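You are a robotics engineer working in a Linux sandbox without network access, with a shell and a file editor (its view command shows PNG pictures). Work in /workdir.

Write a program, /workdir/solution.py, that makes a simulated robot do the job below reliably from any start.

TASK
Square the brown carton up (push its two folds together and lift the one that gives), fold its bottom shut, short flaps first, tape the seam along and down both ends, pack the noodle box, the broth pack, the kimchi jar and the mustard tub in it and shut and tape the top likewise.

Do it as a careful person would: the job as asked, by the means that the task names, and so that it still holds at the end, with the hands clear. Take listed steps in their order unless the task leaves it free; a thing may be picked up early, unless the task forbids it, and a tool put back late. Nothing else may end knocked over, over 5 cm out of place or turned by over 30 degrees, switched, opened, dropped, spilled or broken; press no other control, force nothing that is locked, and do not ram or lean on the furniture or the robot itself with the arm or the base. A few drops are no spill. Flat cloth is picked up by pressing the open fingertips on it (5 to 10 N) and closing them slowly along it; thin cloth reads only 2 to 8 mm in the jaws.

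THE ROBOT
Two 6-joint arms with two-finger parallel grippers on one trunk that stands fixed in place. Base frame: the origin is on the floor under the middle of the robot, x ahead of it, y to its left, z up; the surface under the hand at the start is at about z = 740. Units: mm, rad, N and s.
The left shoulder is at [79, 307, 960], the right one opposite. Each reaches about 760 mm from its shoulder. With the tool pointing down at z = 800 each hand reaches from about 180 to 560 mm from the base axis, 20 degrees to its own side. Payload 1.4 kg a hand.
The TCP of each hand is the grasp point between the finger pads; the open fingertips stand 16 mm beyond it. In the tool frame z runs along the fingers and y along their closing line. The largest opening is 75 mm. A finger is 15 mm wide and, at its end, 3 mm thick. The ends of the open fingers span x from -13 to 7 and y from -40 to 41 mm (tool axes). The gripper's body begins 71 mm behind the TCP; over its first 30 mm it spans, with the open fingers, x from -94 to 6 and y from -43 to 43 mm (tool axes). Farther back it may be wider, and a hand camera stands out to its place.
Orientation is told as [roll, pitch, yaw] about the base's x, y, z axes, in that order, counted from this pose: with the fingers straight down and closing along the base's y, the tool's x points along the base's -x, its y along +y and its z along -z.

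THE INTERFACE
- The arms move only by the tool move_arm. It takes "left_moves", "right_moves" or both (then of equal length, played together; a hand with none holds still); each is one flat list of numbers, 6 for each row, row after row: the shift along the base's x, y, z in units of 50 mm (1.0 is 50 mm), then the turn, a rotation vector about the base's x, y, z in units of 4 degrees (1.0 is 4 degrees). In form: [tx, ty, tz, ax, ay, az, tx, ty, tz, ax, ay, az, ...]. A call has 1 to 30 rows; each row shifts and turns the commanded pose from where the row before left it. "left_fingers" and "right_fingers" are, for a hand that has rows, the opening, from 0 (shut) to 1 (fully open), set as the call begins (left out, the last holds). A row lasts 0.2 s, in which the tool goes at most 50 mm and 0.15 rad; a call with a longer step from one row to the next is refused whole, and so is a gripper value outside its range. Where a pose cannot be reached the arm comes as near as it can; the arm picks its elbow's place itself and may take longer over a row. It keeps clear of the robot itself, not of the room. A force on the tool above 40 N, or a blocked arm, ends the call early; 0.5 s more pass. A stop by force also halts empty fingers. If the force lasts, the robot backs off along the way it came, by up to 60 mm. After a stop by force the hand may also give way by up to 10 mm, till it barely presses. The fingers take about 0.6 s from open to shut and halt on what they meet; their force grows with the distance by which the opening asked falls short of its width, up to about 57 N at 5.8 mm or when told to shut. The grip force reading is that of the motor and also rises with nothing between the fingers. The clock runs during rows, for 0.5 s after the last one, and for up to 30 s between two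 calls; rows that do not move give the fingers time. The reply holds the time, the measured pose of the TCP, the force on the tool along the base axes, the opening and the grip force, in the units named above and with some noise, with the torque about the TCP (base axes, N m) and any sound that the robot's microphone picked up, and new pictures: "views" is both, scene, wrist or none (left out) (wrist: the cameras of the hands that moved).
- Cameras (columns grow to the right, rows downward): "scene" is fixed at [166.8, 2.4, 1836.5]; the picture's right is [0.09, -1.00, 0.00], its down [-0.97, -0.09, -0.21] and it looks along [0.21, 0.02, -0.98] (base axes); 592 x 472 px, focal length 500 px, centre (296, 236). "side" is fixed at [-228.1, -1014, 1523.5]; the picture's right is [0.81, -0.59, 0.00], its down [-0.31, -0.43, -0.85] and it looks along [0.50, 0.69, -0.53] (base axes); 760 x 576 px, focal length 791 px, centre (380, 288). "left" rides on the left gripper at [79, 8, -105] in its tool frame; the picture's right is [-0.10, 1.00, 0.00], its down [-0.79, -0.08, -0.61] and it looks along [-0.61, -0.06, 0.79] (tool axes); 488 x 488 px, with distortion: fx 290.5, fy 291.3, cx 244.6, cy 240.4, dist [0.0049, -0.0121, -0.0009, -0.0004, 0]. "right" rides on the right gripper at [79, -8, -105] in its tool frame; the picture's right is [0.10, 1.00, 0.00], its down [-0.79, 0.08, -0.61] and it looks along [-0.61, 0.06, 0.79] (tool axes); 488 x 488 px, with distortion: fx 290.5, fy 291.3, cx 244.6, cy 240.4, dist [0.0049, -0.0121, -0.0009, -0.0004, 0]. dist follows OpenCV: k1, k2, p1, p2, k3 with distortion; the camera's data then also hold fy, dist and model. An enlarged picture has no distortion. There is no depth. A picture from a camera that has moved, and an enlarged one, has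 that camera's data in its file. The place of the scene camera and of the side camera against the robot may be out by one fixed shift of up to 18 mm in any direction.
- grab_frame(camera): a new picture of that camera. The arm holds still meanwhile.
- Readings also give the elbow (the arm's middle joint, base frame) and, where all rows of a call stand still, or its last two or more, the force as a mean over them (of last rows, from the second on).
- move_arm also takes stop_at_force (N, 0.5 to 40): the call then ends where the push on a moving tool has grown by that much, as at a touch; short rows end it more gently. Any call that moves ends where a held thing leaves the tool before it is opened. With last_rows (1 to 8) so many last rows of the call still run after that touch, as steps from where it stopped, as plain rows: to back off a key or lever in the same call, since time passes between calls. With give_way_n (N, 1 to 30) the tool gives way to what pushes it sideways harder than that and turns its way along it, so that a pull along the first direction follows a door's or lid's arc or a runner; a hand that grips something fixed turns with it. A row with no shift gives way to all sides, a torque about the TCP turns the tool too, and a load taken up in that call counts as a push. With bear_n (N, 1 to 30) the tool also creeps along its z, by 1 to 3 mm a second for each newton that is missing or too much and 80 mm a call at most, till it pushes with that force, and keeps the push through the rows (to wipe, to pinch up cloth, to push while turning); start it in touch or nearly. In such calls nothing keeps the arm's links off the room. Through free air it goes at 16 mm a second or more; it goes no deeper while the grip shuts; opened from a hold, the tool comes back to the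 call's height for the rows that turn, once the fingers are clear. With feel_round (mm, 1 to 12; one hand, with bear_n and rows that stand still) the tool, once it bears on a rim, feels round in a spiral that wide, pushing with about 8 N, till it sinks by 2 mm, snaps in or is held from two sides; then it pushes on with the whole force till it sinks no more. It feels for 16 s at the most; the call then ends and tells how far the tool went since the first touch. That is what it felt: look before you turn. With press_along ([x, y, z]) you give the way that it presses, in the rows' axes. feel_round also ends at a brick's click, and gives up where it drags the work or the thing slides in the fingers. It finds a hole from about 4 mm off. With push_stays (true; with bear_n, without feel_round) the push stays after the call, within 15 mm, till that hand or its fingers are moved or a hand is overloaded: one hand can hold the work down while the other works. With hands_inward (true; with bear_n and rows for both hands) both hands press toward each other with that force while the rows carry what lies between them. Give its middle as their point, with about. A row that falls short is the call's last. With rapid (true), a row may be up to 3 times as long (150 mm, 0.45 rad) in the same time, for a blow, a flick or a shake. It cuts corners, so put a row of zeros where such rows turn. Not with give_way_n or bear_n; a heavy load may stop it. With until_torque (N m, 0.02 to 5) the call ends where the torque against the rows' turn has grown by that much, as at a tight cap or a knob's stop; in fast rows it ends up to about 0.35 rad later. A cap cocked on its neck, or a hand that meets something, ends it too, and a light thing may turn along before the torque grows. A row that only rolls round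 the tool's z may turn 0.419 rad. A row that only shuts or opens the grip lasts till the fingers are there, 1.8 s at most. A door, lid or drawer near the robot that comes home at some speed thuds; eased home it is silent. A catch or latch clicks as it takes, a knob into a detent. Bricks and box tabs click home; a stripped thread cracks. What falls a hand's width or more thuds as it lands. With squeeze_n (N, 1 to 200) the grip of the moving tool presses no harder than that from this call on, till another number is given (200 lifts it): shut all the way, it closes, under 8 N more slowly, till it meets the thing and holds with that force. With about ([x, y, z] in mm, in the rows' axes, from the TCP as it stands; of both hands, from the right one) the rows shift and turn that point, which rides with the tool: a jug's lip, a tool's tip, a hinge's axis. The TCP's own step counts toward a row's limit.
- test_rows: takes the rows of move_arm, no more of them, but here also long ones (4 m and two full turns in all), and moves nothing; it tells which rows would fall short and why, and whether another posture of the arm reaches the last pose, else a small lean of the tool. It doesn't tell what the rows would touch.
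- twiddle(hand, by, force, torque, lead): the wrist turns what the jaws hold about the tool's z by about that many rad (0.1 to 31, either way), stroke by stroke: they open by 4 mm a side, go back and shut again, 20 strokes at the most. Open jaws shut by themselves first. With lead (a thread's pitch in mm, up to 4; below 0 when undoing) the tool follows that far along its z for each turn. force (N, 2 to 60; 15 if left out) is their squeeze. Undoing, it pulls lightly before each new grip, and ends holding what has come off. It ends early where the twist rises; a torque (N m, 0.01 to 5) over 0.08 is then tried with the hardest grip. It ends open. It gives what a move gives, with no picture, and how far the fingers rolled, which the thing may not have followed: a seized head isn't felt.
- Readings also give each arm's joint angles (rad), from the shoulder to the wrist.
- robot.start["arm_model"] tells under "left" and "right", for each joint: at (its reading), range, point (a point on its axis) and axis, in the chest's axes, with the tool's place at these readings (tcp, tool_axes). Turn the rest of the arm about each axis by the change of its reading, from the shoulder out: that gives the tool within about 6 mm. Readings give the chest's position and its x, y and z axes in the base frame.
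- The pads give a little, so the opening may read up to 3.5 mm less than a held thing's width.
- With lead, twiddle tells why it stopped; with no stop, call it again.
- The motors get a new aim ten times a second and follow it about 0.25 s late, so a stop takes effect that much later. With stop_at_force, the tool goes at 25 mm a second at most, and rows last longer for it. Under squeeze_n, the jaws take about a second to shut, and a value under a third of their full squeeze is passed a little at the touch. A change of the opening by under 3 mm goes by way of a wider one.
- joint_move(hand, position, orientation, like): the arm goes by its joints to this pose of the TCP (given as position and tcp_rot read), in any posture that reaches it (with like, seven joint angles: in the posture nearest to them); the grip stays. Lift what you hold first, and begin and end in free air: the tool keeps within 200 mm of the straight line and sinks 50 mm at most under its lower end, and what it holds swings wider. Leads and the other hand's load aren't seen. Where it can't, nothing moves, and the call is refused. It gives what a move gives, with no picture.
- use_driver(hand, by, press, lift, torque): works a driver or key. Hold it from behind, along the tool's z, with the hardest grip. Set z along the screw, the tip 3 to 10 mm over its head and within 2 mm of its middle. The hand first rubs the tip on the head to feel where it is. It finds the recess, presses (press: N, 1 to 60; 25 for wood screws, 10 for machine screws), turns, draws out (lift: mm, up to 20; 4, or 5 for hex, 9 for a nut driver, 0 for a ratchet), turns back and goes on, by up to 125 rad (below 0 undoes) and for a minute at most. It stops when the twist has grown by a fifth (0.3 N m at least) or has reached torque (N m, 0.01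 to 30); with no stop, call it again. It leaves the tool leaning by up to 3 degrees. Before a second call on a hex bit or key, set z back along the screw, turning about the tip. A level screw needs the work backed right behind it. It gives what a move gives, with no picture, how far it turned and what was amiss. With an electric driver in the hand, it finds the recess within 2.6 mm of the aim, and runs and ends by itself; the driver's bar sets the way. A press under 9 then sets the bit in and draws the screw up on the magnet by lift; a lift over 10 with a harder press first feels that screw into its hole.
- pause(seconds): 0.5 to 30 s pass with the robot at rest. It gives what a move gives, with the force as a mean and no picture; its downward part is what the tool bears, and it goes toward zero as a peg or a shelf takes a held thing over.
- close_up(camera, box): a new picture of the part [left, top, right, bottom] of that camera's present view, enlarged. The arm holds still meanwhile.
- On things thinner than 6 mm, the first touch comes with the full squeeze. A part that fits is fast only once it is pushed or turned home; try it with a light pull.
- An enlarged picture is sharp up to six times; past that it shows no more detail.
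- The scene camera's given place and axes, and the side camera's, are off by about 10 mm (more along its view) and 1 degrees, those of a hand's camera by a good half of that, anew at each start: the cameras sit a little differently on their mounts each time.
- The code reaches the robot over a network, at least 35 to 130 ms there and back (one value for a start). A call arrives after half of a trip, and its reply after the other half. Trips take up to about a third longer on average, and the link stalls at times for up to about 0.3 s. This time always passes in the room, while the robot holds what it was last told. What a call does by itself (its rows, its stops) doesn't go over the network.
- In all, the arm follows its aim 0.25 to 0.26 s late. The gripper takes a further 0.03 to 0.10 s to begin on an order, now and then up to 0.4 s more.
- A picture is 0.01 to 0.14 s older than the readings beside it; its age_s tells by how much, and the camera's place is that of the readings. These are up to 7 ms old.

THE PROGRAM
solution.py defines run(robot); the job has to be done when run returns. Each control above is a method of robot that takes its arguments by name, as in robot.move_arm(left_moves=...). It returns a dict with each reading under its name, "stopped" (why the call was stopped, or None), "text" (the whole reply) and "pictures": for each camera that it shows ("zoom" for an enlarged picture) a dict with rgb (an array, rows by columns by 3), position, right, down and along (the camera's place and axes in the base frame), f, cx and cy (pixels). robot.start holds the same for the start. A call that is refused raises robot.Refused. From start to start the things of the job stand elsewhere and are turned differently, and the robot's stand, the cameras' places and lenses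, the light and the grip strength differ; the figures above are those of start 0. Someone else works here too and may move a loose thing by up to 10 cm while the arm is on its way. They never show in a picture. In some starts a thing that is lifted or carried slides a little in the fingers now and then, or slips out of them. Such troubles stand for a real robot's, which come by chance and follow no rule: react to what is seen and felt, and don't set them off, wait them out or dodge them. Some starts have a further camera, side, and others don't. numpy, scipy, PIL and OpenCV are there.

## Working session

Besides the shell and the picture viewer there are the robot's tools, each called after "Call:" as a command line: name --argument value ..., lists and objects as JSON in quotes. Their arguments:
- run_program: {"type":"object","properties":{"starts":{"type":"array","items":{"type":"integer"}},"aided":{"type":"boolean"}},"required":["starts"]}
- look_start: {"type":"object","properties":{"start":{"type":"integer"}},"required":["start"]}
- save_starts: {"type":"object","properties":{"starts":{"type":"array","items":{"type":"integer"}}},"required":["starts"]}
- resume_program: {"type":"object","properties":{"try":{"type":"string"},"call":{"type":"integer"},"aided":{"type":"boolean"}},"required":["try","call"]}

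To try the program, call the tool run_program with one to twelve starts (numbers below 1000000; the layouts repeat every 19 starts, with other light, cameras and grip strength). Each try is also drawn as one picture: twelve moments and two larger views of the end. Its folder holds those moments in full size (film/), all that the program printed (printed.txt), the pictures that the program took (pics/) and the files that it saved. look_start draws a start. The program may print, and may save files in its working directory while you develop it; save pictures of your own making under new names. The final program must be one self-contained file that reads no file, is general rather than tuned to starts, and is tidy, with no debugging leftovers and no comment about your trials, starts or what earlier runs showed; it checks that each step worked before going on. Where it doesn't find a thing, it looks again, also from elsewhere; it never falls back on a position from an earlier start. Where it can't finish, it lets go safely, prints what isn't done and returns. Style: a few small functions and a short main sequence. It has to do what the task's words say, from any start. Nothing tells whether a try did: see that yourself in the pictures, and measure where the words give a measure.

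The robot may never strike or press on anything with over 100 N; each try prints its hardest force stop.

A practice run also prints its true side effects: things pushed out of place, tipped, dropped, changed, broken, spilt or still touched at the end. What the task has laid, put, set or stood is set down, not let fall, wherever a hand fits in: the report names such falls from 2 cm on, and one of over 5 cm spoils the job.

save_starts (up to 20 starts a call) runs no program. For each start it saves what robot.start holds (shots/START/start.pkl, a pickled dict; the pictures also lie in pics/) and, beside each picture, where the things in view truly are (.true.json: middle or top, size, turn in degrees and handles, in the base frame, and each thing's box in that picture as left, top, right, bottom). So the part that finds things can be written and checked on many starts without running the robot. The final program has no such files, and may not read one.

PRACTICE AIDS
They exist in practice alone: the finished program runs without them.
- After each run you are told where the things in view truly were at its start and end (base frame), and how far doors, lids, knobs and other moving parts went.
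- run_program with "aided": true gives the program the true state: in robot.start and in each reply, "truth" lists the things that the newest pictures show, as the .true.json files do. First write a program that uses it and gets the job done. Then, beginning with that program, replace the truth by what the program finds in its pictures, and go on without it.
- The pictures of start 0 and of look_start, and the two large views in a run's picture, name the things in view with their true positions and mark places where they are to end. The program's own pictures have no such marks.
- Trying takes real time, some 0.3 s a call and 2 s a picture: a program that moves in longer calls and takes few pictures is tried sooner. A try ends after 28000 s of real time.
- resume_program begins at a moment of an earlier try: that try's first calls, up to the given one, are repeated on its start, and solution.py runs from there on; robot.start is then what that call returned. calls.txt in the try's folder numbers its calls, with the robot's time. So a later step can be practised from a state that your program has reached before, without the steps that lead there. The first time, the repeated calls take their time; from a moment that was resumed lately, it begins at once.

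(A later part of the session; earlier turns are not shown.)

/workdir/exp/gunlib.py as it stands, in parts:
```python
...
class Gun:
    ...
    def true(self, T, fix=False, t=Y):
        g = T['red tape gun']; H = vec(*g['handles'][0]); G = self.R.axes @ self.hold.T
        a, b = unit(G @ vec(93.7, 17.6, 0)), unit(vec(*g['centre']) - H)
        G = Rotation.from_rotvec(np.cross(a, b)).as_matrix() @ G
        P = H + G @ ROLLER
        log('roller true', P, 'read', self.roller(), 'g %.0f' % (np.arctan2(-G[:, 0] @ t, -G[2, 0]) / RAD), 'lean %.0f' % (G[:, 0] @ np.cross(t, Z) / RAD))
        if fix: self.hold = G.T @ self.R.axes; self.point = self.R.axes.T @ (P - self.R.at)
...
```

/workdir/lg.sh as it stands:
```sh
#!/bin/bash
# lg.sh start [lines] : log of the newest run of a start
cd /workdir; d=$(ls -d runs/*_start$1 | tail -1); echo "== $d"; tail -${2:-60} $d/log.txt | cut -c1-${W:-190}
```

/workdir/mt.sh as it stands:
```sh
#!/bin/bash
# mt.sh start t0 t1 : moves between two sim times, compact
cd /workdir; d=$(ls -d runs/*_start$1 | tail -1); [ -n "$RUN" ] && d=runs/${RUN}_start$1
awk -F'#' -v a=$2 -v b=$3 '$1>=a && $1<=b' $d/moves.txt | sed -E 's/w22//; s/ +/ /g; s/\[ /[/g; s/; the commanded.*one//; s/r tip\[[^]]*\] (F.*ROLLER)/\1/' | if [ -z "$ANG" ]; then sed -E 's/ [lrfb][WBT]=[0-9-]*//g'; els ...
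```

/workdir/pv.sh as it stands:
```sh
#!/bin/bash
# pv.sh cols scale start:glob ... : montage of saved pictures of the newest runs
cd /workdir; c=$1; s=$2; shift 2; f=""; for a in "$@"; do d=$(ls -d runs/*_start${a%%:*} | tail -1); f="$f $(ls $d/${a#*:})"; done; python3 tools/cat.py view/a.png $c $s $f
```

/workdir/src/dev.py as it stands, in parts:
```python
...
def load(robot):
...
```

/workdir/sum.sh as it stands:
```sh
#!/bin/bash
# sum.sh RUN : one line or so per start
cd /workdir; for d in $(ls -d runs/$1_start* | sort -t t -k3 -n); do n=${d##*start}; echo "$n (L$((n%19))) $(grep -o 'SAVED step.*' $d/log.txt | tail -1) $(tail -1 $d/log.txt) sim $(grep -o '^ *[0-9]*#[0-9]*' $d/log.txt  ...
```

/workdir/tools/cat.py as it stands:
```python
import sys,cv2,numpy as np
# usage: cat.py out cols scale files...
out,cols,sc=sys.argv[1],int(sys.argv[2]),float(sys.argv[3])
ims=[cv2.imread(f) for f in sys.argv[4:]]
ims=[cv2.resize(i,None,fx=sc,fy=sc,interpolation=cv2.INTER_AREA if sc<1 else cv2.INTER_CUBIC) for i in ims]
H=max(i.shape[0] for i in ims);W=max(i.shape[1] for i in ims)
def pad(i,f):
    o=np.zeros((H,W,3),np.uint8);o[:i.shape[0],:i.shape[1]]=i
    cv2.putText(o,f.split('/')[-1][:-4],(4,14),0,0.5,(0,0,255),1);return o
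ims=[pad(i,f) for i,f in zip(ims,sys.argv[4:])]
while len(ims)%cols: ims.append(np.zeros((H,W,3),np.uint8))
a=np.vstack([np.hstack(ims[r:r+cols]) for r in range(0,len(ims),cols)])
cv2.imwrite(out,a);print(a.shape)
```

```bash
cd /workdir && ./lg.sh 34 400 | grep -A62 "SAVED step 8" | cut -c1-150
```

```text
874#442 ======== SAVED step 8
874#442 plan_move broth pack -> ((1.00,[ 0  0 43],R),F(440,84,740|18)) 
874#442 plan_move broth pack -> ((1.00,[ 0  0 43],R),F(440,84,740|18)) 
882#444   wrist broth pa F(524,200,738|-65) true ([524.0, 200.0, 772.0], -65.0, 0)
885#446   wrist broth pa F(520,197,735|-67) true ([524.0, 200.0, 772.0], -65.0, 0)
889#448 pick_up l broth pack (1.00,[ 0  0 43],R) 875 FAILED Failed the fingers missed the broth pack
889#448 pack broth pack FAILED Failed the fingers missed the broth pack
902#454 back_off  -> None 
902#455 find_carton  -> F(401,-153,740|89) h190 misfit 2.3 rW=88
902#455 plan_move broth pack -> ((3.00,[ 0  0 39],R),F(380,60,740|-57)) 
902#455 plan_move broth pack -> ((3.00,[ 0  0 39],R),F(380,60,740|-57)) 
910#457   wrist broth pa F(527,204,738|-62) true ([526.0, 199.0, 772.0], -61.0, 0)
912#459   wrist broth pa F(528,203,738|-63) true ([526.0, 199.0, 772.0], -61.0, 0)
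916#461 pick_up l broth pack (3.00,[ 0  0 39],R) 875 -> 739.00 w56.3 mount[-1  1  2]
926#465 let_go l 40 -> None [379  60 782]
932#469 find_carton  -> F(401,-153,740|89) h190 misfit 2.3 rW=88
938#471   wrist broth pa F(375,65,740|-51) true ([373.0, 53.0, 772.0], -55.0, 0)
940#473   wrist broth pa F(374,65,739|-51) true ([373.0, 53.0, 772.0], -55.0, 0)
945#475 pick_up r broth pack (0.00,[ 0  0 45],R) 965.50 -> 739.16 w56.0 mount[-4 -0  3]
963#482 let_go r 60 850.16 -> None [ 414 -157  820]
970#485 find_carton  -> F(404,-152,740|87) h190 misfit 1.8 rW=88 rB=90
970#485 stow broth pack R [-3  0 61] 739.16 [-1 -3 -0] -> [ 412 -158  775] [-1 -3 -0]
970#485 find_packed broth pack -> [ 414 -145  782] 
970#485 pack broth pack -> None 
971#486 ======== SAVED step 9
971#486 plan_move kimchi jar -> ((0.00,[ 0  0 41],R),F(368,144,740|0)) 
971#486 plan_move kimchi jar -> ((0.00,[ 0  0 41],R),F(368,144,740|0)) 
976#488   wrist kimchi j F(379,192,746|0) true ([383.0, 187.0, 770.0], 56.0, 0)
978#490   wrist kimchi j F(381,190,742|1) true ([383.0, 187.0, 770.0], 56.0, 0)
983#492 pick_up l kimchi jar (0.00,[ 0  0 41],R) 875 -> 742.37 w53.2 mount[-1  1  3]
991#496 let_go l 40 -> None [370 144 783]
997#500 find_carton  -> F(404,-154,740|87) h190 misfit 1.8 rW=88 rB=90
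997#500 plan_move kimchi jar -> ((0.00,[ 0  0 41],R),F(368,144,740|-0)) 
997#500 plan_move kimchi jar -> ((0.00,[ 0  0 41],R),F(368,144,740|-0)) 
1002#502   wrist kimchi j F(368,146,745|-0) true ([370.0, 141.0, 770.0], 56.0, 0)
1003#504   wrist kimchi j F(369,145,743|0) true ([370.0, 141.0, 770.0], 56.0, 0)
1008#506 pick_up l kimchi jar (0.00,[ 0  0 41],R) 875 -> 743.50 w53.2 mount[-1  1  2]
1016#510 let_go l 40 -> None [370 144 785]
1022#514 find_carton  -> F(404,-152,740|87) h190 misfit 1.8 rW=88 rB=90
1022#514 pack kimchi jar FAILED Failed the right hand cannot grip the kimchi jar
1024#515 back_off  -> None 
1024#516 find_carton  -> F(404,-152,740|87) h190 misfit 1.8 rW=88 rB=90
1024#516 plan_move kimchi jar -> ((0.00,[ 0  0 41],R),F(368,144,740|-0)) 
1024#516 plan_move kimchi jar -> ((0.00,[ 0  0 41],R),F(368,144,740|-0)) 
1028#518   wrist kimchi j F(368,146,745|-1) true ([370.0, 142.0, 770.0], 56.0, 0)
1030#520   wrist kimchi j F(369,145,743|-1) true ([370.0, 142.0, 770.0], 56.0, 0)
1035#522 pick_up l kimchi jar (0.00,[ 0  0 41],R) 875 -> 742.73 w53.2 mount[-1  1  2]
1043#526 let_go l 40 -> None [367 144 785]
1049#530 find_carton  -> F(404,-152,740|87) h190 misfit 1.8 rW=88 rB=90
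1049#530 plan_move kimchi jar -> ((0.00,[ 0  0 41],R),F(368,144,740|-0)) 
1049#530 plan_move kimchi jar -> ((0.00,[ 0  0 41],R),F(368,144,740|-0)) 
1054#532   wrist kimchi j F(366,145,745|-1) true ([367.0, 141.0, 770.0], 56.0, 0)
1055#534   wrist kimchi j F(366,144,743|-1) true ([367.0, 141.0, 770.0], 56.0, 0)
1060#536 pick_up l kimchi jar (0.00,[ 0  0 41],R) 875 -> 743.06 w53.2 mount[-1  1  2]
1069#540 let_go l 40 -> None [367 144 786]
1074#544 find_carton  -> F(404,-152,740|87) h190 misfit 1.8 rW=88 rB=90
1074#544 pack kimchi jar FAILED Failed the right hand cannot grip the kimchi jar
1076#545 back_off  -> None 
1076#546 find_carton  -> F(404,-152,740|87) h190 misfit 1.8 rW=88 rB=90
1076#546 plan_move kimchi jar -> ((0.00,[ 0  0 41],R),F(368,144,740|-0)) 
1076#546 plan_move kimchi jar -> ((0.00,[ 0  0 41],R),F(368,144,740|-0)) 
1081#548   wrist kimchi j F(366,146,745|-1) true ([368.0, 141.0, 770.0], 56.0, 0)
1083#550   wrist kimchi j F(367,144,743|-0) true ([368.0, 141.0, 770.0], 56.0, 0)
```

```bash
cd /workdir && ./lg.sh 35 400 | grep -A30 "SAVED step 7" | cut -c1-150; ./mt.sh 35 515 545; ls runs/070_start35/*.jpg | tail -12
```

```text
514#236 ======== SAVED step 7
514#236 plan_move noodle box -> ((0.00,[ 0  0 15],R),F(404,24,740|87)) 
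514#236 plan_move noodle box -> ((0.00,[ 0  0 15],R),F(404,24,740|87)) 
524#238   wrist noodle b F(423,192,742|88) true ([437.0, 192.0, 757.0], 87.0, 0)
525#240   wrist noodle b None true ([483.0, 193.0, 757.0], 88.0, 0)
533#242 pick_up l noodle box (0.00,[ 0  0 15],R) 875 FAILED Failed the fingers missed the noodle box
533#242 pack noodle box FAILED Failed the fingers missed the noodle box
544#247 back_off  -> None 
544#248 find_carton  -> F(441,-275,740|111) h190 misfit 1.8 rW=87 rB=92 bB=90
544#248 plan_move noodle box -> ((0.00,[ 0  0 15],R),F(416,48,740|88)) 
544#248 plan_move noodle box -> ((0.00,[ 0  0 15],R),F(416,48,740|88)) 
554#250   wrist noodle b F(459,146,701|88) true ([463.0, 194.0, 764.0], 87.0, 90)
554#250 pick_up l noodle box (0.00,[ 0  0 15],R) 875 FAILED Failed the noodle box is not where it was
554#250 pack noodle box FAILED Failed the noodle box is not where it was
565#255 back_off  -> None 
565#256 find_carton  -> F(441,-274,740|112) h190 misfit 1.7 rW=87 rB=92 bB=90
565#256 plan_move noodle box -> ((0.00,[ 0  0 15],R),F(416,48,740|88)) 
565#256 plan_move noodle box -> ((0.00,[ 0  0 15],R),F(416,48,740|88)) 
574#258   wrist noodle b F(460,148,702|88) true ([463.0, 194.0, 764.0], 87.0, 90)
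574#258 pick_up l noodle box (0.00,[ 0  0 15],R) 875 FAILED Failed the noodle box is not where it was
574#258 pack noodle box FAILED Failed the noodle box is not where it was
585#263 back_off  -> None 
585#264 find_carton  -> F(441,-275,740|111) h190 misfit 1.7 rW=87 rB=92 bB=90
585#264 plan_move noodle box -> ((0.00,[ 0  0 15],R),F(416,48,740|88)) 
585#264 plan_move noodle box -> ((0.00,[ 0  0 15],R),F(416,48,740|88)) 
594#266   wrist noodle b F(460,147,702|88) true ([463.0, 194.0, 764.0], 87.0, 90)
594#266 pick_up l noodle box (0.00,[ 0  0 15],R) 875 FAILED Failed the noodle box is not where it was
594#266 pack noodle box FAILED Failed the noodle box is not where it was
605#271 back_off  -> None 
605#272 find_carton  -> F(441,-274,740|112) h190 misfit 1.7 rW=87 rB=92 bB=90
Traceback (most recent call last):
524#237 pick_up l tip[420 196 825] F[2 -0 0] w75 BOX[513 -254 797 110]
525#239 pick_up l tip[423 193 790] F[-1 -0 1] w75 
527#241 pick_up l tip[423 195 770] F[-7 -2 27] w74 
533#242 grip l tip[424 194 759] F[-1 0 1] w0 
536#244 grip l tip[422 194 758] F[-1 0 1] w30 
537#245 shift l tip[423 194 801] F[-1 1 -0] w30 
539#246 back_off l tip[423 193 990] F[-1 1 -0] w30 BOX[513 -254 797 110]
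544#247 back_off l tip[180 534 1007] F[1 -0 1] w30 BOX[513 -254 797 110]
runs/070_start35/s24_box.jpg
runs/070_start35/s25_box.jpg
runs/070_start35/s26_noo.jpg
runs/070_start35/s27_noo.jpg
runs/070_start35/s28_box.jpg
runs/070_start35/s29_noo.jpg
runs/070_start35/s30_box.jpg
runs/070_start35/s31_noo.jpg
runs/070_start35/s32_box.jpg
runs/070_start35/s33_noo.jpg
runs/070_start35/s34_box.jpg
runs/070_start35/s35_fail.jpg
```

```bash
cd /workdir && ./mt.sh 34 878 896; ./lg.sh 35 400 | grep -B14 "SAVED step 7" | cut -c1-150; grep -h "wrist.* None" runs/06[6-9]_*/log.txt runs/070_*/log.txt | cut -c1-120; grep -h "wrist" runs/06[6-9]_*/log.txt runs/070_*/log.txt | grep -vc "red tape"
```

```text
882#443 pick_up l tip[516 209 854] F[0 -1 -0] w75 BOX[477 -165 797 87]
885#445 pick_up l tip[530 200 814] F[-0 -0 1] w75 
886#447 pick_up l tip[521 195 783] F[0 0 1] w75 
889#448 grip l tip[521 195 783] F[-1 -0 4] w65 
892#450 grip l tip[521 195 783] F[-0 0 -0] w74 
893#451 shift l tip[524 191 825] F[-2 1 -0] w74 
895#452 back_off l tip[526 191 993] F[2 -0 1] w74 BOX[400 -164 797 87]
424#200 find_carton (,,,) -> F(402,-168,740|150) h190 misfit 0.9 lW=87 lB=96 rB=98 fB=90
424#200 shows_tape  -> True 
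424#200 tape 187.00 6 -> None 
426#201 ======== SAVED step 6
426#201 shows_tape  -> True 
444#207 swivel 187.00 F(398,-171,740|89) 6 -> None 
448#209 find_carton  -> F(389,-162,740|86) h190 misfit 1.5 rW=87 rB=96 fB=90 bB=90
463#215 swivel 187.00 F(398,-171,740|93) 6 -> None 
467#217 find_carton  -> F(400,-162,740|91) h190 misfit 1.5 rB=96 fB=90 bB=90
484#223 lay_down  -> None 
488#225 find_carton (,,,) (,,,) -> F(362,-118,740|82) h157 misfit 1.3 2.9 rW=87
508#233 stand_up 115.50 -> None 
513#235 find_carton (,,,) (,,,) -> F(441,-275,740|111) h190 misfit 1.7 3.4 rW=87 rB=92 bB=90
513#235 shows_tape  -> False 
514#236 ======== SAVED step 7
548#263   wrist noodle b None true ([511.0, -150.0, 945.0], 111.0, 0)
564#273   wrist noodle b None true ([511.0, -150.0, 945.0], 111.0, 0)
485#225   wrist red tape None true ([587.0, -669.0, 769.0], 97.0, 0)
494#229   wrist red tape None true ([587.0, -669.0, 769.0], 97.0, 0)
525#240   wrist noodle b None true ([483.0, 193.0, 757.0], 88.0, 0)
394
```

```bash
cd /workdir && ls runs/070_start34/*bro*; ./pv.sh 3 0.7 '34:*bro.jpg' '35:s2[67]*'
```

```text
runs/070_start34/s42_bro.jpg
runs/070_start34/s43_bro.jpg
runs/070_start34/s45_bro.jpg
runs/070_start34/s46_bro.jpg
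runs/070_start34/s48_bro.jpg
runs/070_start34/s49_bro.jpg
(1536, 1536, 3)
```

View /workdir/view/a.png

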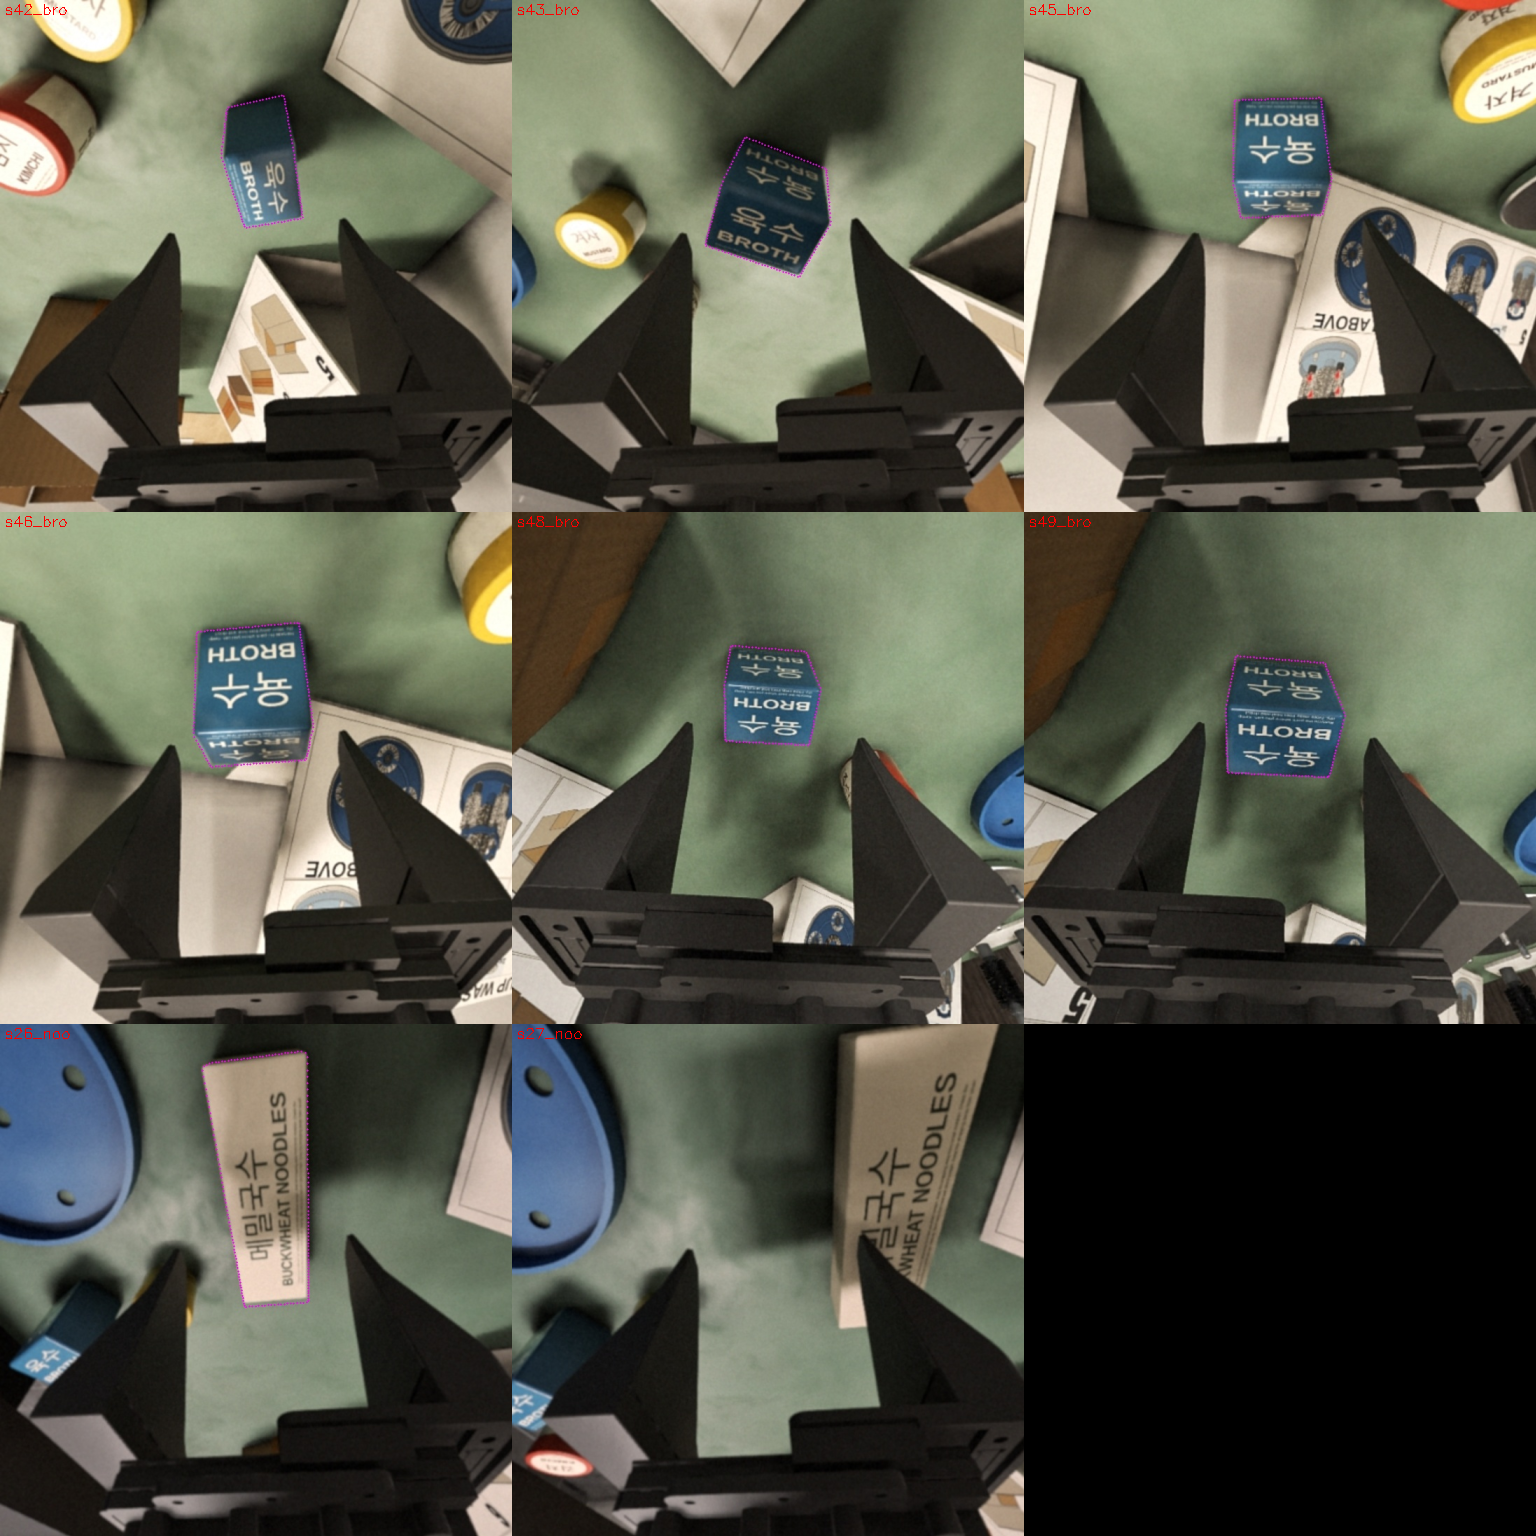

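```bash
cd /workdir && ANG=1 W=150 ./mt.sh 35 484 514; grep -ih "moved\|trouble\|someone\|slip" runs/070_start35/printed.txt runs/070_start35/calls.txt | head; ls runs/070_start35 | head -20
```

```text
484#223 lay_down l tip[420 20 953] F[2 -1 0] w0 | r tip[420 -340 988] F[-0 0 -0] w0 BOX[401 -122 895 82] lW=87 lB=94 rB=94
488#224 look l tip[178 559 969] F[-0 0 -1] w0 | r tip[179 -535 1005] F[0 0 -0] w0 BOX[401 -122 895 82] 
496#226 stand_up l tip[283 -11 888] F[0 1 1] w75 BOX[401 -125 818 82] rW=87 lW=87 lB=94
497#227 stand_up l tip[316 -57 869] F[-1 1 3] w75 BOX[418 -148 818 82] rW=87 lW=87 lB=94
499#228 stand_up l tip[342 -69 926] F[-0 1 4] w3 BOX[439 -164 834 88] rW=87 lW=87 lB=94 fT=-31
501#229 stand_up l tip[385 -121 973] F[-1 5 7] w3 BOX[436 -214 850 93] rW=87 lW=87 lB=94 fT=-26
504#230 stand_up l tip[490 -139 907] F[4 4 17] w3 BOX[517 -224 817 98] lW=87 lB=93 lT=-4 fT=12
506#231 grip l tip[475 -121 870] F[0 1 3] w38 BOX[497 -239 851 101] lW=87 lB=93
506#232 shift l tip[466 -71 913] F[1 -1 -0] w38 BOX[513 -254 797 110] lW=87 lB=92
508#233 stand_up l tip[467 -69 959] F[-1 1 -1] w38 
513#234 look l tip[181 536 1006] F[0 -0 -1] w38 BOX[513 -254 797 110] rW=87
calls.txt
film
film.png
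log.txt
moves.txt
pics
printed.txt
s01_tips.jpg
s02_red.jpg
s03_mus.jpg
s04_mus.jpg
s05_box.jpg
s06_bro.jpg
s07_bro.jpg
s08_box.jpg
s09_box.jpg
s10_box.jpg
s11_box.jpg
s12_box.jpg
s13_box.jpg
```

```bash
cd /workdir && for d in runs/069_start* runs/070_start*; do echo "$d $(grep -E ' stand_up ' $d/moves.txt | awk '{s=$0; if (match(s,/BOX\[[^]]*\]/)) print substr(s,RSTART+3,RLENGTH-3); else print "."}' | tr -s ' ' | tr '\n' ' ')"; done | sed 's/runs\///' | cut -c1-260
```

```text
069_start21 . . [ 416 -156 837 89] [ 314 -167 903 89] [ 404 -170 876 89] . . . [ 428 -167 828 93] [ 358 -154 838 92] [ 402 -171 798 90] . 
069_start22 [ 402 -126 819 86] . [ 415 -130 836 89] [ 312 -164 902 90] [ 400 -166 872 90] . . . [ 455 -172 902 90] [ 422 -160 883 91] [ 477 -169 797 91] . 
069_start26 [ 414 -118 819 86] . [ 426 -120 832 89] [ 308 -156 902 89] [ 398 -159 872 90] . 
069_start28 . . [ 416 -144 833 89] [ 306 -161 902 91] [ 394 -162 872 91] . 
069_start29 [ 412 -140 819 86] . [ 427 -138 838 91] [ 316 -166 898 91] [ 406 -169 871 91] . . . [ 418 -182 834 103] [ 402 -143 852 99] [ 410 -178 802 91] . 
069_start31 [437 -94 819 87] . [450 -96 836 89] [ 333 -134 907 89] [ 422 -137 872 90] . . [ 336 -153 819 73] [ 370 -171 819 67] . [ 374 -172 821 67] . 
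070_start21 [ 407 -146 819 85] . [ 422 -144 838 89] [ 312 -168 901 89] [ 404 -170 874 89] . 
070_start25 [399 -58 819 87] . [415 -58 840 89] [ 314 -124 902 90] [ 405 -126 872 89] . [ 410 -123 818 94] . [ 426 -120 831 94] [ 357 -116 840 92] [ 404 -132 799 90] . 
070_start26 [ 413 -136 819 86] [ 414 -138 819 86] [ 426 -137 832 89] [ 308 -156 900 90] [ 395 -159 871 89] . . . [ 374 -181 902 91] [ 415 -155 886 90] [ 470 -167 798 89] . 
070_start28 . . [ 408 -140 839 89] [ 298 -161 911 90] [ 395 -166 874 91] . 
070_start29 [ 411 -136 819 84] . [ 428 -137 838 89] [ 315 -172 902 90] [ 404 -178 873 90] . 
070_start31 [ 434 -114 819 87] . [ 454 -118 834 88] [ 340 -134 902 89] [ 430 -138 871 90] . [ 452 -145 818 89] . [ 468 -148 827 90] [ 378 -133 848 89] [ 424 -144 800 89] . 
070_start32 [ 407 -130 819 86] . [ 423 -132 838 88] [ 312 -164 902 88] [ 403 -166 872 88] . 
070_start33 [ 408 -101 819 88] [ 412 -107 819 87] [ 416 -106 834 86] [ 312 -157 904 87] [ 400 -158 872 88] . 
070_start34 . . [ 412 -126 832 90] [ 308 -160 896 91] [ 400 -163 874 91] . . [ 438 -163 900 121] [ 467 -147 895 104] . [ 468 -150 818 104] . [ 466 -140 818 104] . [ 484 -138 830 96] [ 360 -148 843 94] [ 398 -164 802 91] . 
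070_start35 . . [ 416 -130 838 90] [ 314 -158 898 91] [ 406 -160 872 89] . [ 401 -125 818 82] [ 418 -148 818 82] [ 439 -164 834 88] [ 436 -214 850 93] [ 517 -224 817 98] . 
070_start38 . . [ 424 -166 838 90] [ 316 -170 900 89] [ 406 -175 872 89] . 
070_start39 [ 394 -115 819 84] . [ 407 -117 834 88] [ 314 -167 898 89] [ 404 -170 875 90] . 
```

```bash
cd /workdir && grep -n "change_hold\|hold_both" runs/070_start29/moves.txt | head -4 | cut -c1-60; W=140 ./mt.sh 29 325 385 | sed -E 's/ (r|l) tip/ \1/'
```

```text
103:318#133 hold_both_flaps l tip[ 381 -152 1038] F[ 1 -2  0
104:321#134 hold_both_flaps l tip[ 377 -149  936] F[ 0 -0 10
105:324#135 hold_both_flaps l tip[ 372 -146  921] F[-1  2 20
131:356#161 change_hold l tip[434 -92 968] F[ 2 -3  1] w41  
325#136 go F[-1 0 -3] ROLLER[54 130 -18] 
326#137 bear F[-1 -3 -4] ROLLER[53 118 -19] BOX[398 -172 871 149]
327#138 go F[-0 -1 -4] ROLLER[55 132 -20] BOX[398 -173 871 149]
328#139 go F[-0 2 -5] ROLLER[-69 130 -19] BOX[397 -173 871 149]
329#140 bear F[-1 -2 -3] ROLLER[-66 110 -15] BOX[398 -172 871 149]
330#141 bear F[-0 -4 -3] ROLLER[-66 105 -17] 
331#142 go F[-0 1 -5] ROLLER[-64 119 -18] BOX[398 -173 871 149]
333#143 go F[0 -1 -4] ROLLER[-69 40 41] BOX[397 -173 871 149]
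334#144 bear F[1 -1 4] ROLLER[-62 46 21] BOX[397 -174 871 149]
335#145 gauge F[1 -0 1] ROLLER[-62 44 22] 
337#146 go F[4 -1 -3] ROLLER[-157 -2 -49] BOX[396 -174 871 149]
339#147 bear F[4 -2 -3] ROLLER[-123 -2 -51] heard: rip 
340#148 bear F[4 -1 -3] ROLLER[-122 -2 -49] 
341#149 roll F[3 -2 -5] ROLLER[-115 -1 -50] 
342#150 roll F[7 -4 -4] ROLLER[-114 -1 -48] 
342#151 roll F[6 -4 -6] ROLLER[-113 -0 -39] 
343#152 roll F[7 -4 -5] ROLLER[-113 0 -28] heard: rip 
344#153 roll F[4 -3 -6] ROLLER[-113 -0 -16] 
345#154 roll F[7 -4 -5] ROLLER[-113 0 -9] 
346#155 gauge F[3 -2 -3] ROLLER[-119 -0 -10] 
348#156 go F[1 -0 -3] ROLLER[-97 -3 16] 
349#157 roll F[-1 -1 5] ROLLER[-95 1 13] heard: rip 
350#158 roll F[-1 -1 4] ROLLER[-97 -0 13] 
351#159 roll F[1 -1 4] ROLLER[-95 -1 13] 
352#160 roll F[1 -1 3] ROLLER[-78 1 14] heard: rip 
356#161 change_hold l[434 -92 968] F[2 -3 1] w41 BOX[396 -180 871 151]
357#162 roll F[2 -1 4] ROLLER[-59 0 14] heard: rip BOX[396 -179 871 151]
358#163 roll F[0 0 3] ROLLER[-45 -0 14] 
359#164 roll F[0 -1 3] ROLLER[-30 -0 14] heard: rip 
360#165 roll F[1 -1 3] ROLLER[-14 0 14] heard: rip 
361#166 roll F[1 -1 4] ROLLER[1 0 14] BOX[396 -178 871 151]
362#167 roll F[0 -1 0] ROLLER[13 -1 15] heard: rip 
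364#168 roll F[2 1 3] ROLLER[30 -0 15] heard: rip 
365#169 roll F[2 1 4] ROLLER[43 -1 14] 
366#170 roll F[1 0 2] ROLLER[58 -1 13] heard: rip 
370#171 lay_strip l[423 -167 923] F[-0 0 23] w41 
371#172 roll F[-1 -0 5] ROLLER[60 6 9] 
372#173 roll F[-0 -1 2] ROLLER[83 1 8] 
373#174 roll F[1 -0 2] ROLLER[96 0 8] 
374#175 gauge F[-1 -0 1] ROLLER[94 -2 11] BOX[396 -178 871 151]
377#176 go F[1 1 -3] ROLLER[143 -1 -18] 
378#177 bear F[-2 2 -3] ROLLER[130 -3 -15] 
379#178 roll F[-3 2 -5] ROLLER[129 -0 -13] 
379#179 roll F[-6 2 -4] ROLLER[127 1 -11] 
380#180 roll F[-6 3 -2] ROLLER[127 -1 -21] 
381#181 roll F[-6 4 -2] ROLLER[127 -1 -31] 
382#182 roll F[-6 4 -3] ROLLER[127 -0 -39] BOX[396 -178 871 151]
382#183 roll F[-7 4 -2] ROLLER[127 -1 -49] 
384#184 go F[0 1 -4] ROLLER[149 -2 -50] heard: snap BOX[396 -178 871 151]
385#185 go F[1 -1 -6] ROLLER[149 -4 69] 
```

```bash
cd /workdir && diff <(sed -n '/^def hold_both/,$p' old/src_069/tape.py) <(sed -n '/^def hold_both/,$p' src/tape.py) | head -60; RUN=069 W=140 ./mt.sh 29 330 385 | sed -E 's/ (r|l) tip/ \1/'
```

```text
12c12
<     R, P = aim(slant(-seam.along, 42), seam.along), seam.at(-35, -40)
---
>     R, P = aim(slant(-seam.along, 42), seam.along), seam.at(-35, -14)
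16c16,36
<     return [hand.pose(P + 25 * Z, Q), hand.pose(P + 2 * Z, Q), hand.pose(P, Q, -22 * Z)]
---
>     return [hand.pose(P + 25 * Z, Q), hand.pose(P + 2 * Z, Q), hand.pose(P, Q, 3 * seam.along - 23 * Z)]
> 
> 
> def lay_strip(rig, strip):
>     """Up one end, along the top and down the other end, while the left hand holds the carton.
>     The tape is heard to rip off the roll once for each two centimetres that stick."""
>     hold_both_flaps(rig.left, strip.seam)
>     strip.line_up()
>     rig.listen('rip')
>     strip.up_first_end()
>     check(rig.listen('rip') >= 2, 'the tape did not stick to the first end')
>     strip.onto_top()
>     check(rig.listen('rip') >= 1, 'the tape did not stick to the flaps')
>     hold = change_hold(rig.left, strip.seam)
>     strip.along_top(-57, 55)
>     rig.left.go(*hold, speed=60)
>     strip.along_top(68, 97)
>     check(rig.listen('rip') >= 6, 'the tape did not stick along the seam')
>     strip.down_last_end()
>     check(rig.listen('rip') >= 2, 'the tape did not stick to the last end')
>     strip.cut()
20,21c40
<     """Tape the seam: up one end, along the top and down the other end, while the left hand holds the carton.
<     The carton is first turned so that the gun's handle passes the left arm."""
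---
>     """Turn the carton so that the gun's handle will pass the left arm, and tape its seam."""
23c42,43
<     rig, strip = scene.rig, Strip(scene.gun, scene.carton.moved(z=height))
---
>     rig, strip, shut = scene.rig, Strip(scene.gun, scene.carton.moved(z=height)), standing(height + CARD)
>     scene.state = shut + folded(height, 49, 49)
27,37c47
<         hold_both_flaps(rig.left, strip.seam)
<         strip.line_up()
<         check(strip.up_first_end() >= 2, 'the tape did not stick to the first end')
<         check(strip.onto_top() >= 1, 'the tape did not stick to the flaps')
<         hold = change_hold(rig.left, strip.seam)
<         laid = strip.along_top(-57, 55)
<         rig.left.go(*hold, speed=60)
<         check(laid + strip.along_top(68, 101) >= 6, 'the tape did not stick along the seam')
<         check(strip.down_last_end() >= 2, 'the tape did not stick to the last end')
<         heard = len(rig.heard)
<         strip.cut()
---
>         lay_strip(rig, strip)
43c53
<     check('snap' in rig.heard[heard:], 'the tape was not cut')
---
>     check(rig.listen('snap'), 'the tape was not cut')
45,47c55,56
<     shut = standing(height + CARD)
<     scene.find_carton(shut, folded(height, 49, 49))
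<     check(scene.state is shut, 'the flaps did not stay shut')
330#134 release r[426 -569 854] F[-0 0 -1] w60 BOX[356 -237 871 148]
336#135 sight r[444 -552 829] F[-0 -0 -0] w75 
338#137 sight r[442 -559 831] F[-1 1 0] w75 
339#139 sight r[440 -560 797] F[0 -0 1] w75 
341#141 seize r[440 -558 758] F[0 1 1] w50 BOX[356 -237 871 148]
343#142 grip r[440 -559 758] F[-1 1 2] 
345#143 take r[448 -553 883] F[0 -0 -1] w0 stopped in row 7 (right hand): the held thing left the tool BOX[356 -237 871 148]
346#144 grip r[448 -553 883] F[-1 -1 -1] w30 
347#145 shift r[433 -565 923] F[0 1 -1] w30 BOX[356 -237 871 148]
349#146 back_off r[434 -564 1036] F[0 0 -0] w30 BOX[356 -237 871 148]
352#147 back_off r[181 -535 1008] F[0 -1 1] w30 BOX[356 -237 871 148]
359#149 swivel l[267 -78 1019] F[1 -1 1] w0 | r tip[538 -256 1018] F[-1 0 -0] w0 BOX[399 -173 871 148]
360#150 squeeze l[285 -90 904] F[-0 0 1] w0 | r tip[519 -243 903] F[1 0 1] w0 
362#151 squeeze l[308 -105 905] F[-6 6 -1] w0 | r tip[497 -230 903] F[7 -4 -1] w0 BOX[399 -174 872 148]
366#152 squeeze l[313 -102 904] F[-5 2 2] w0 | r tip[492 -242 902] F[7 -5 -0] w0 BOX[399 -178 871 144]
367#153 squeeze l[291 -81 902] F[1 -1 -1] w0 | r tip[510 -260 902] F[-2 2 -0] w0 BOX[398 -177 871 143]
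369#154 swivel l[274 -69 1016] F[0 1 -1] w0 | r tip[526 -272 1019] F[-1 -0 0] w0 
374#155 look l[178 534 1008] F[0 1 1] w0 | r tip[180 -534 1007] F[1 0 -0] w0 BOX[348 -236 871 143]
379#157 sight r[440 -559 834] F[0 0 0] w75 BOX[348 -236 871 143]
381#159 sight r[445 -564 833] F[-1 1 0] w75 
382#161 sight r[443 -565 798] F[0 -2 1] w75 
384#163 seize r[443 -565 759] F[-0 1 0] w50 BOX[348 -236 871 143]
```

```bash
cd /workdir && python3 - <<'E'
import json
for c in ('scene','side'):
    try: T=json.load(open(f'shots/0/pics/000_{c}.true.json'))
    except Exception as e: print(e); continue
    T=T if isinstance(T,list) else T.get('things',T)
    for t in T:
        if 'gun' in t['name'] or 'tape' in t['name'] or 'wall' in t['name']: print(c,t)
E
grep -n "true_roller\|def roller\|handles" exp/*.py | head
```

```text
scene {'name': 'brown carton back wall', 'centre': [403.0, -338.0, 751.0], 'moves': 'turns', 'axis': [-0.96, 0.3, 0.0], 'pivot': [371.0, -443.0, 749.0], 'now': 178.0, 'shut_open': [90.0, 0.0], 'box': [404, 202, 514, 281]}
scene {'name': 'brown carton right wall', 'centre': [393.0, -372.0, 744.0], 'moves': 'turns', 'axis': [-0.96, 0.3, 0.0], 'pivot': [415.0, -300.0, 743.0], 'now': 2.0, 'shut_open': [90.0, 0.0]}
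scene {'name': 'brown carton left wall', 'centre': [458.0, -162.0, 748.0], 'moves': 'turns', 'axis': [-0.96, 0.3, 0.0], 'pivot': [436.0, -233.0, 749.0], 'now': 2.0, 'shut_open': [90.0, 0.0], 'box': [341, 181, 420, 247]}
side {'name': 'brown carton back wall', 'centre': [403.0, -338.0, 751.0], 'moves': 'turns', 'axis': [-0.96, 0.3, 0.0], 'pivot': [371.0, -443.0, 749.0], 'now': 178.0, 'shut_open': [90.0, 0.0], 'box': [407, 356, 535, 464]}
side {'name': 'brown carton right wall', 'centre': [393.0, -372.0, 744.0], 'moves': 'turns', 'axis': [-0.96, 0.3, 0.0], 'pivot': [415.0, -300.0, 743.0], 'now': 2.0, 'shut_open': [90.0, 0.0], 'box': [462, 448, 532, 465]}
side {'name': 'brown carton left wall', 'centre': [458.0, -162.0, 748.0], 'moves': 'turns', 'axis': [-0.96, 0.3, 0.0], 'pivot': [436.0, -233.0, 749.0], 'now': 2.0, 'shut_open': [90.0, 0.0], 'box': [381, 310, 470, 368]}
exp/d1.py:35:        g = TRUTH['red tape gun']; G = vec(*g['handles'][0]) + vec(25, 0, 70)
exp/g1.py:4:    return vec(*g['handles'][0]), turn(Z, g['yaw'])
exp/gunlib.py:13:    def roller(self): return self.R.where(self.point)
exp/gunlib.py:15:        g = T['red tape gun']; H = vec(*g['handles'][0]); G = self.R.axes @ self.hold.T
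exp/gunlib.py:27:    return vec(*g['handles'][0]), turn(Z, g['yaw'])
```

```bash
cd /workdir && sed -n 1,24p exp/gunlib.py; python3 - <<'E'
import json,glob
for f in sorted(glob.glob('shots/*/pics/*.true.json')):
    T=json.load(open(f))
    g=[t for t in T if 'gun' in t['name']]
    if g: print(f,g); break
E
for s in 34 39 38 26 28 32; do echo "== $s"; awk '/change_hold/{f=1;n=0} f&&n<26{print;n++}' runs/070_start$s/moves.txt | sed -n 9,23p | sed -E 's/w22//; s/ +/ /g; s/\[ /[/g; s/r tip\[[^]]*\] (F.*ROLLER)/\1/; s/ [lrfb][WBT]=[0-9-]*//g; s/^ ?[0-9]*#[0-9]* //; s/ROLLER//; s/heard: //' | cut -c1-70 | tr '\n' ';'; echo; done
```

```text
ROLL, ROLLER = vec(130, 26, 0), vec(234, -35, 0)
def gun_axes(t, g):
    u = -Z*np.cos(g*RAD) - t*np.sin(g*RAD); v = Z*np.sin(g*RAD) - t*np.cos(g*RAD)
    return np.column_stack([u, v, np.cross(u, v)])
HOLD = aim(vec(0.4, 0, -1), X)
GRIP = vec(50, 0, -2)
class Gun:
    def __init__(self, R):
        self.R = R; self.hold = HOLD; self.point = HOLD.T @ (ROLLER - GRIP)
        R.weight, R.centre = 3.8, HOLD.T @ (vec(118, 10, 0) - GRIP); R.sync()
    def pose(self, P, g, push=TCP, t=Y):
        return self.R.pose(P, gun_axes(t, g) @ self.hold, push, self.point)
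    def roller(self): return self.R.where(self.point)
    def true(self, T, fix=False, t=Y):
        g = T['red tape gun']; H = vec(*g['handles'][0]); G = self.R.axes @ self.hold.T
        a, b = unit(G @ vec(93.7, 17.6, 0)), unit(vec(*g['centre']) - H)
        G = Rotation.from_rotvec(np.cross(a, b)).as_matrix() @ G
        P = H + G @ ROLLER
        log('roller true', P, 'read', self.roller(), 'g %.0f' % (np.arctan2(-G[:, 0] @ t, -G[2, 0]) / RAD), 'lean %.0f' % (G[:, 0] @ np.cross(t, Z) / RAD))
        if fix: self.hold = G.T @ self.R.axes; self.point = self.R.axes.T @ (P - self.R.at)
def gun_truth(rig):
    for cam in ('right', 'side', 'scene'):
        T = truth(rig.robot.grab_frame(camera=cam))
        log(cam, len(T), 'red tape gun' in T)
== 34
roll F[0 -1 5] [43 1 12] ;roll F[0 0 3] [56 0 11] rip BOX[393 -174 871 143];lay_strip l tip[424 -171 921] F[4 3 24] w41 BOX[392 -174 871 143];roll F[-0 -0 2] [54 13 8] ;roll F[0 -1 2] [83 -2 8] ;roll F[-0 -1 2] [100 -4 8] ;gauge F[-1 -1 -2] [102 -7 10] ;go F[1 0 -3] [144 2 -17] snap ;bear F[-1 0 -5] [129 -1 -18] ;roll F[-2 2 -5] [128 1 -15] ;roll F[-4 3 -5] [126 1 -12] ;roll F[-4 6 -4] [126 -0 -21] ;roll F[-5 6 -3] [126 -1 -31] ;roll F[-5 5 -3] [126 -1 -39] ;roll F[-5 3 -2] [127 1 -49] ;
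== 39
roll F[-1 1 4] [44 2 9] ;roll F[0 0 2] [55 1 7] rip BOX[405 -160 871 147];lay_strip l tip[432 -157 928] F[5 0 26] w41 BOX[406 -160 871 147];roll F[1 -0 4] [62 4 3] BOX[405 -160 871 147];roll F[0 -1 2] [80 1 2] ;roll F[1 -1 1] [96 0 1] ;gauge F[-1 0 -0] [97 -4 3] BOX[405 -161 871 147];go F[-1 1 -3] [143 -0 -17] BOX[405 -162 871 147];bear F[-4 2 -4] [137 -6 -22] ;roll F[-2 1 -4] [137 1 -17] ;roll F[-4 2 -6] [135 2 -13] ;roll F[-5 3 -3] [135 -1 -20] ;roll F[-5 4 -2] [136 -2 -30] ;roll F[-6 4 -3] [136 -0 -40] BOX[405 -162 871 147];roll F[-7 5 -2] [136 -0 -49] ;
== 38
roll F[1 0 2] [43 -0 11] rip ;roll F[0 0 2] [57 -0 11] ;lay_strip l tip[432 -168 926] F[4 4 23] w41 ;roll F[2 -0 4] [59 6 10] BOX[401 -170 871 146];roll F[0 -2 2] [84 -1 10] ;roll F[1 -0 2] [99 -1 9] BOX[400 -170 871 146];gauge F[1 1 -1] [99 -3 11] ;go F[0 0 -3] [144 -1 -16] BOX[400 -172 871 146];bear F[-2 2 -3] [127 -1 -17] ;roll F[-4 1 -3] [125 2 -14] ;roll F[-5 3 -6] [123 2 -13] snap, rip ;roll F[-6 4 -4] [123 -1 -21] rip BOX[400 -172 871 146];roll F[-4 3 -3] [123 -1 -29] ;roll F[-5 4 -2] [123 -1 -39] ;roll F[-4 4 -2] [123 -1 -49] rip ;
== 26
roll F[1 -1 3] [41 -0 14] ;roll F[1 1 3] [58 0 13] rip ;lay_strip l tip[433 -164 930] F[-3 2 25] w41 ;roll F[0 -0 3] [66 0 12] rip ;roll F[1 -2 1] [83 0 12] rip ;roll F[1 -1 1] [96 0 12] BOX[360 -220 871 144];gauge F[-0 -0 -3] [98 -1 13] ;go F[-1 0 -4] [142 1 -16] ;bear F[-2 2 -2] [127 0 -17] ;roll F[-2 2 -5] [126 2 -14] ;roll F[-5 4 -6] [123 2 -12] rip ;roll F[-7 4 -3] [123 -2 -21] rip ;roll F[-4 5 -2] [123 -1 -32] ;roll F[-6 5 -3] [123 -1 -40] rip ;roll F[-5 5 -3] [123 -1 -49] ;
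== 28
roll F[1 1 2] [42 -1 12] rip ;roll F[2 -0 3] [55 -1 14] rip ;lay_strip l tip[433 -176 926] F[-0 -0 24] w40 ;roll F[2 -1 3] [67 1 14] ;roll F[1 -1 2] [82 2 16] rip ;roll F[1 -1 2] [96 1 17] rip ;gauge F[-0 -1 -3] [95 1 17] ;go F[0 0 -4] [144 -3 -17] ;bear F[-1 1 -4] [116 7 -13] ;bear F[-0 2 -4] [112 5 -15] ;bear F[-1 1 -3] [112 2 -16] ;roll F[-4 3 -4] [110 2 -13] ;roll F[-5 5 -3] [108 2 -11] rip ;roll F[-5 4 -2] [108 -1 -20] ;roll F[-4 4 -5] [108 -1 -30] ;
== 32
roll F[0 -0 3] [43 -1 16] rip ;roll F[2 -1 3] [56 -0 17] ;lay_strip l tip[432 -162 924] F[-0 1 25] w41 ;roll F[-1 1 2] [66 1 17] rip BOX[398 -170 871 145];roll F[1 -1 3] [81 1 17] rip ;roll F[1 -1 2] [95 1 17] rip ;gauge F[-1 -1 0] [95 0 18] ;go F[0 -0 -3] [143 -2 -17] ;bear F[-2 0 -4] [122 4 -14] ;roll F[-2 1 -5] [120 3 -11] rip ;roll F[-6 4 -2] [117 1 -11] BOX[398 -170 871 145];roll F[-6 5 -3] [116 -2 -21] rip ;roll F[-6 4 -3] [117 -2 -30] ;roll F[-6 4 -2] [117 -0 -40] rip BOX[398 -170 871 145];roll F[-5 5 -2] [117 -1 -49] BOX[398 -170 871 145];Traceback (most recent call last):
  File "<stdin>", line 4, in <module>
TypeError: string indices must be integers, not 'str'
```

```bash
cd /workdir && cat > tp.sh <<'E'
#!/bin/bash
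# tp.sh RUN START [first last] : compact taping moves after each change_hold
awk '/change_hold/{f=1;n=0;print "\n--"} f&&n<'${4:-27}'{if(n>='${3:-8}')print;n++}' /workdir/runs/$1_start$2/moves.txt | sed -E 's/w22//; s/ +/ /g; s/\[ /[/g; s/r tip\[[^]]*\] (F.*ROLLER)/\1/; s/ [lrfb][WBT]=[0-9-]*//g; s/^ ?[0-9]*#[0-9]* //; s/ROLLER//; s/heard: //; s/^roll //; s/ *$//; s/ (871|79[0-9]) / /' | cut -c1-70 | tr '\n' ';' | sed 's/;--;/\n/g'; echo
E
chmod +x tp.sh; for s in 28 31; do echo "== $s"; ./tp.sh 069 $s; done; ./sum.sh 069 | grep -v "^     .*\(back_off\|seize\)"
```

```text
== 28

F[2 -1 2] [42 -2 12] rip;F[1 -0 4] [55 -1 14] rip;tape l tip[447 -150 927] F[-2 1 25] w41 BOX[401 -168 144];F[2 -0 2] [66 1 14];F[1 -1 2] [77 2 15] rip;F[-0 -0 5] [89 1 16] rip;F[1 -1 2] [99 0 16];gauge F[0 0 -6] [107 -1 12] BOX[402 -168 144];go F[-1 1 -4] [142 -2 -17];bear F[0 2 -4] [117 5 -12];bear F[-1 1 -4] [113 3 -15];bear F[-3 2 -3] [112 0 -16];F[-2 1 -6] [109 2 -13] BOX[402 -168 872 145];F[-7 4 -3] [100 4 -9] rip BOX[406 -175 872 149];F[-6 4 -2] [98 -4 -21] BOX[406 -176 872 150];F[-6 5 -3] [98 -4 -31];F[-6 4 -3] [98 -3 -40] BOX[407 -176 150];F[-5 4 -4] [98 -1 -49];go F[0 -0 -5] [101 -4 -30];
== 31

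F[1 -0 2] [42 1 13] rip;F[1 -1 4] [56 0 13];tape l tip[472 -127 930] F[-3 2 28] w41 BOX[428 -152 148];F[2 0 3] [67 2 13] rip;F[0 -0 2] [78 2 12] rip;F[1 -1 1] [89 1 12];F[0 -1 2] [100 0 12] rip;gauge F[0 -0 -1] [99 -0 14];go F[0 1 -3] [144 2 -18];bear F[-2 1 -4] [124 1 -15] BOX[428 -152 148];F[-2 1 -5] [122 2 -12] BOX[429 -152 148];F[-5 3 -5] [112 8 -10] rip BOX[434 -160 872 153];F[-7 4 -2] [112 -3 -23];F[-7 3 -3] [112 -3 -31];F[-7 4 -3] [111 -1 -40];F[-5 2 -2] [112 -0 -49] BOX[434 -160 153];go F[-0 -0 -4] [136 2 -52];go F[-0 -1 -6] [135 0 69];tape l tip[472 -130 1004] F[1 -1 1] w41 BOX[432 -156 154];
F[1 -0 1] [43 1 13] rip;F[0 -1 2] [55 1 13] rip;tape l tip[473 -137 930] F[-2 2 28] w41 BOX[433 -162 146];F[0 -1 2] [65 0 12];F[-0 0 2] [78 0 12] rip;F[0 -1 1] [89 1 12];F[1 -1 2] [104 0 11] rip;gauge F[0 0 -2] [103 -1 12];go F[-0 2 -3] [143 0 -15];bear F[-0 2 -4] [118 5 -14] rip;bear F[-1 1 -4] [117 1 -16];F[-3 2 -3] [115 2 -14];F[-5 4 -4] [109 5 -11] BOX[436 -165 872 148];F[-6 4 -3] [108 -3 -22] rip BOX[436 -165 148];F[-6 4 -2] [109 -2 -31];F[-6 4 -3] [109 -1 -40] rip;F[-5 4 -2] [109 -0 -49] BOX[436 -166 148];F[-3 4 -4] [109 -4 -49];F[-6 3 -4] [111 -5 -47] snap BOX[436 -164 148];
21 (L2) SAVED step 12 real time 1092 sim 889#392
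     824#364 fold_short_flaps 115.50 FAILED Failed stopped in row 21 (left hand): the force on the tool passed its limit at 42 N (the readings are from after the stop); the commanded pose is now the m
     850#374 fold_short_flaps 115.50 FAILED Failed stopped in row 21 (left hand): the force on the tool passed its limit at 43 N (the readings are from after the stop); the commanded pose is now the m
     876#384 fold_short_flaps 115.50 FAILED Failed stopped in row 21 (left hand): the force on the tool passed its limit at 40 N (the readings are from after the stop); the commanded pose is now the m
22 (L3) SAVED step 16 real time 1370 sim 1072#503
     588#274 pick_up r broth pack (0.00,[ 0  0 45],R) 965.50 FAILED Failed the broth pack is not where it was
     625#290 let_go r 60 852.22 FAILED Failed the broth pack would not go down to its place
26 (L7) SAVED step 6 real time 731 sim 566#257
28 (L9) SAVED step 5 real time 571 sim 429#206
     406#193 tape 187.00 6 FAILED Failed the tape did not stick to the last end
     429#206 find_carton  FAILED Failed the carton is not in any shape that it should have
29 (L10) SAVED step 9 real time 902 sim 696#321
      80#34 let_go l 40 FAILED Failed the kimchi jar slipped out of the fingers
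     345#143 take  FAILED Failed stopped in row 7 (right hand): the held thing left the tool; the commanded pose is now the measured one
     690#320 pack broth pack FAILED Failed stopped in row 9 (left hand): the held thing left the tool; the commanded pose is now the measured one
     696#321 let_go l 40 FAILED Failed the broth pack slipped out of the fingers
31 (L12) SAVED step 8 real time 1182 sim 938#430
     414#190 tape 187.00 6 FAILED Failed the tape did not stick to the last end
     781#364 pack noodle box FAILED Failed the right hand cannot grip the noodle box
     836#387 pack noodle box FAILED Failed stopped in row 5 (right hand): the force on the tool passed its limit at 53 N (the readings are from after the stop); the commanded pose is now the me
     914#420 pack noodle box FAILED Failed stopped in row 5 (right hand): the force on the tool passed its limit at 57 N (the readings are from after the stop); the commanded pose is now the me
```

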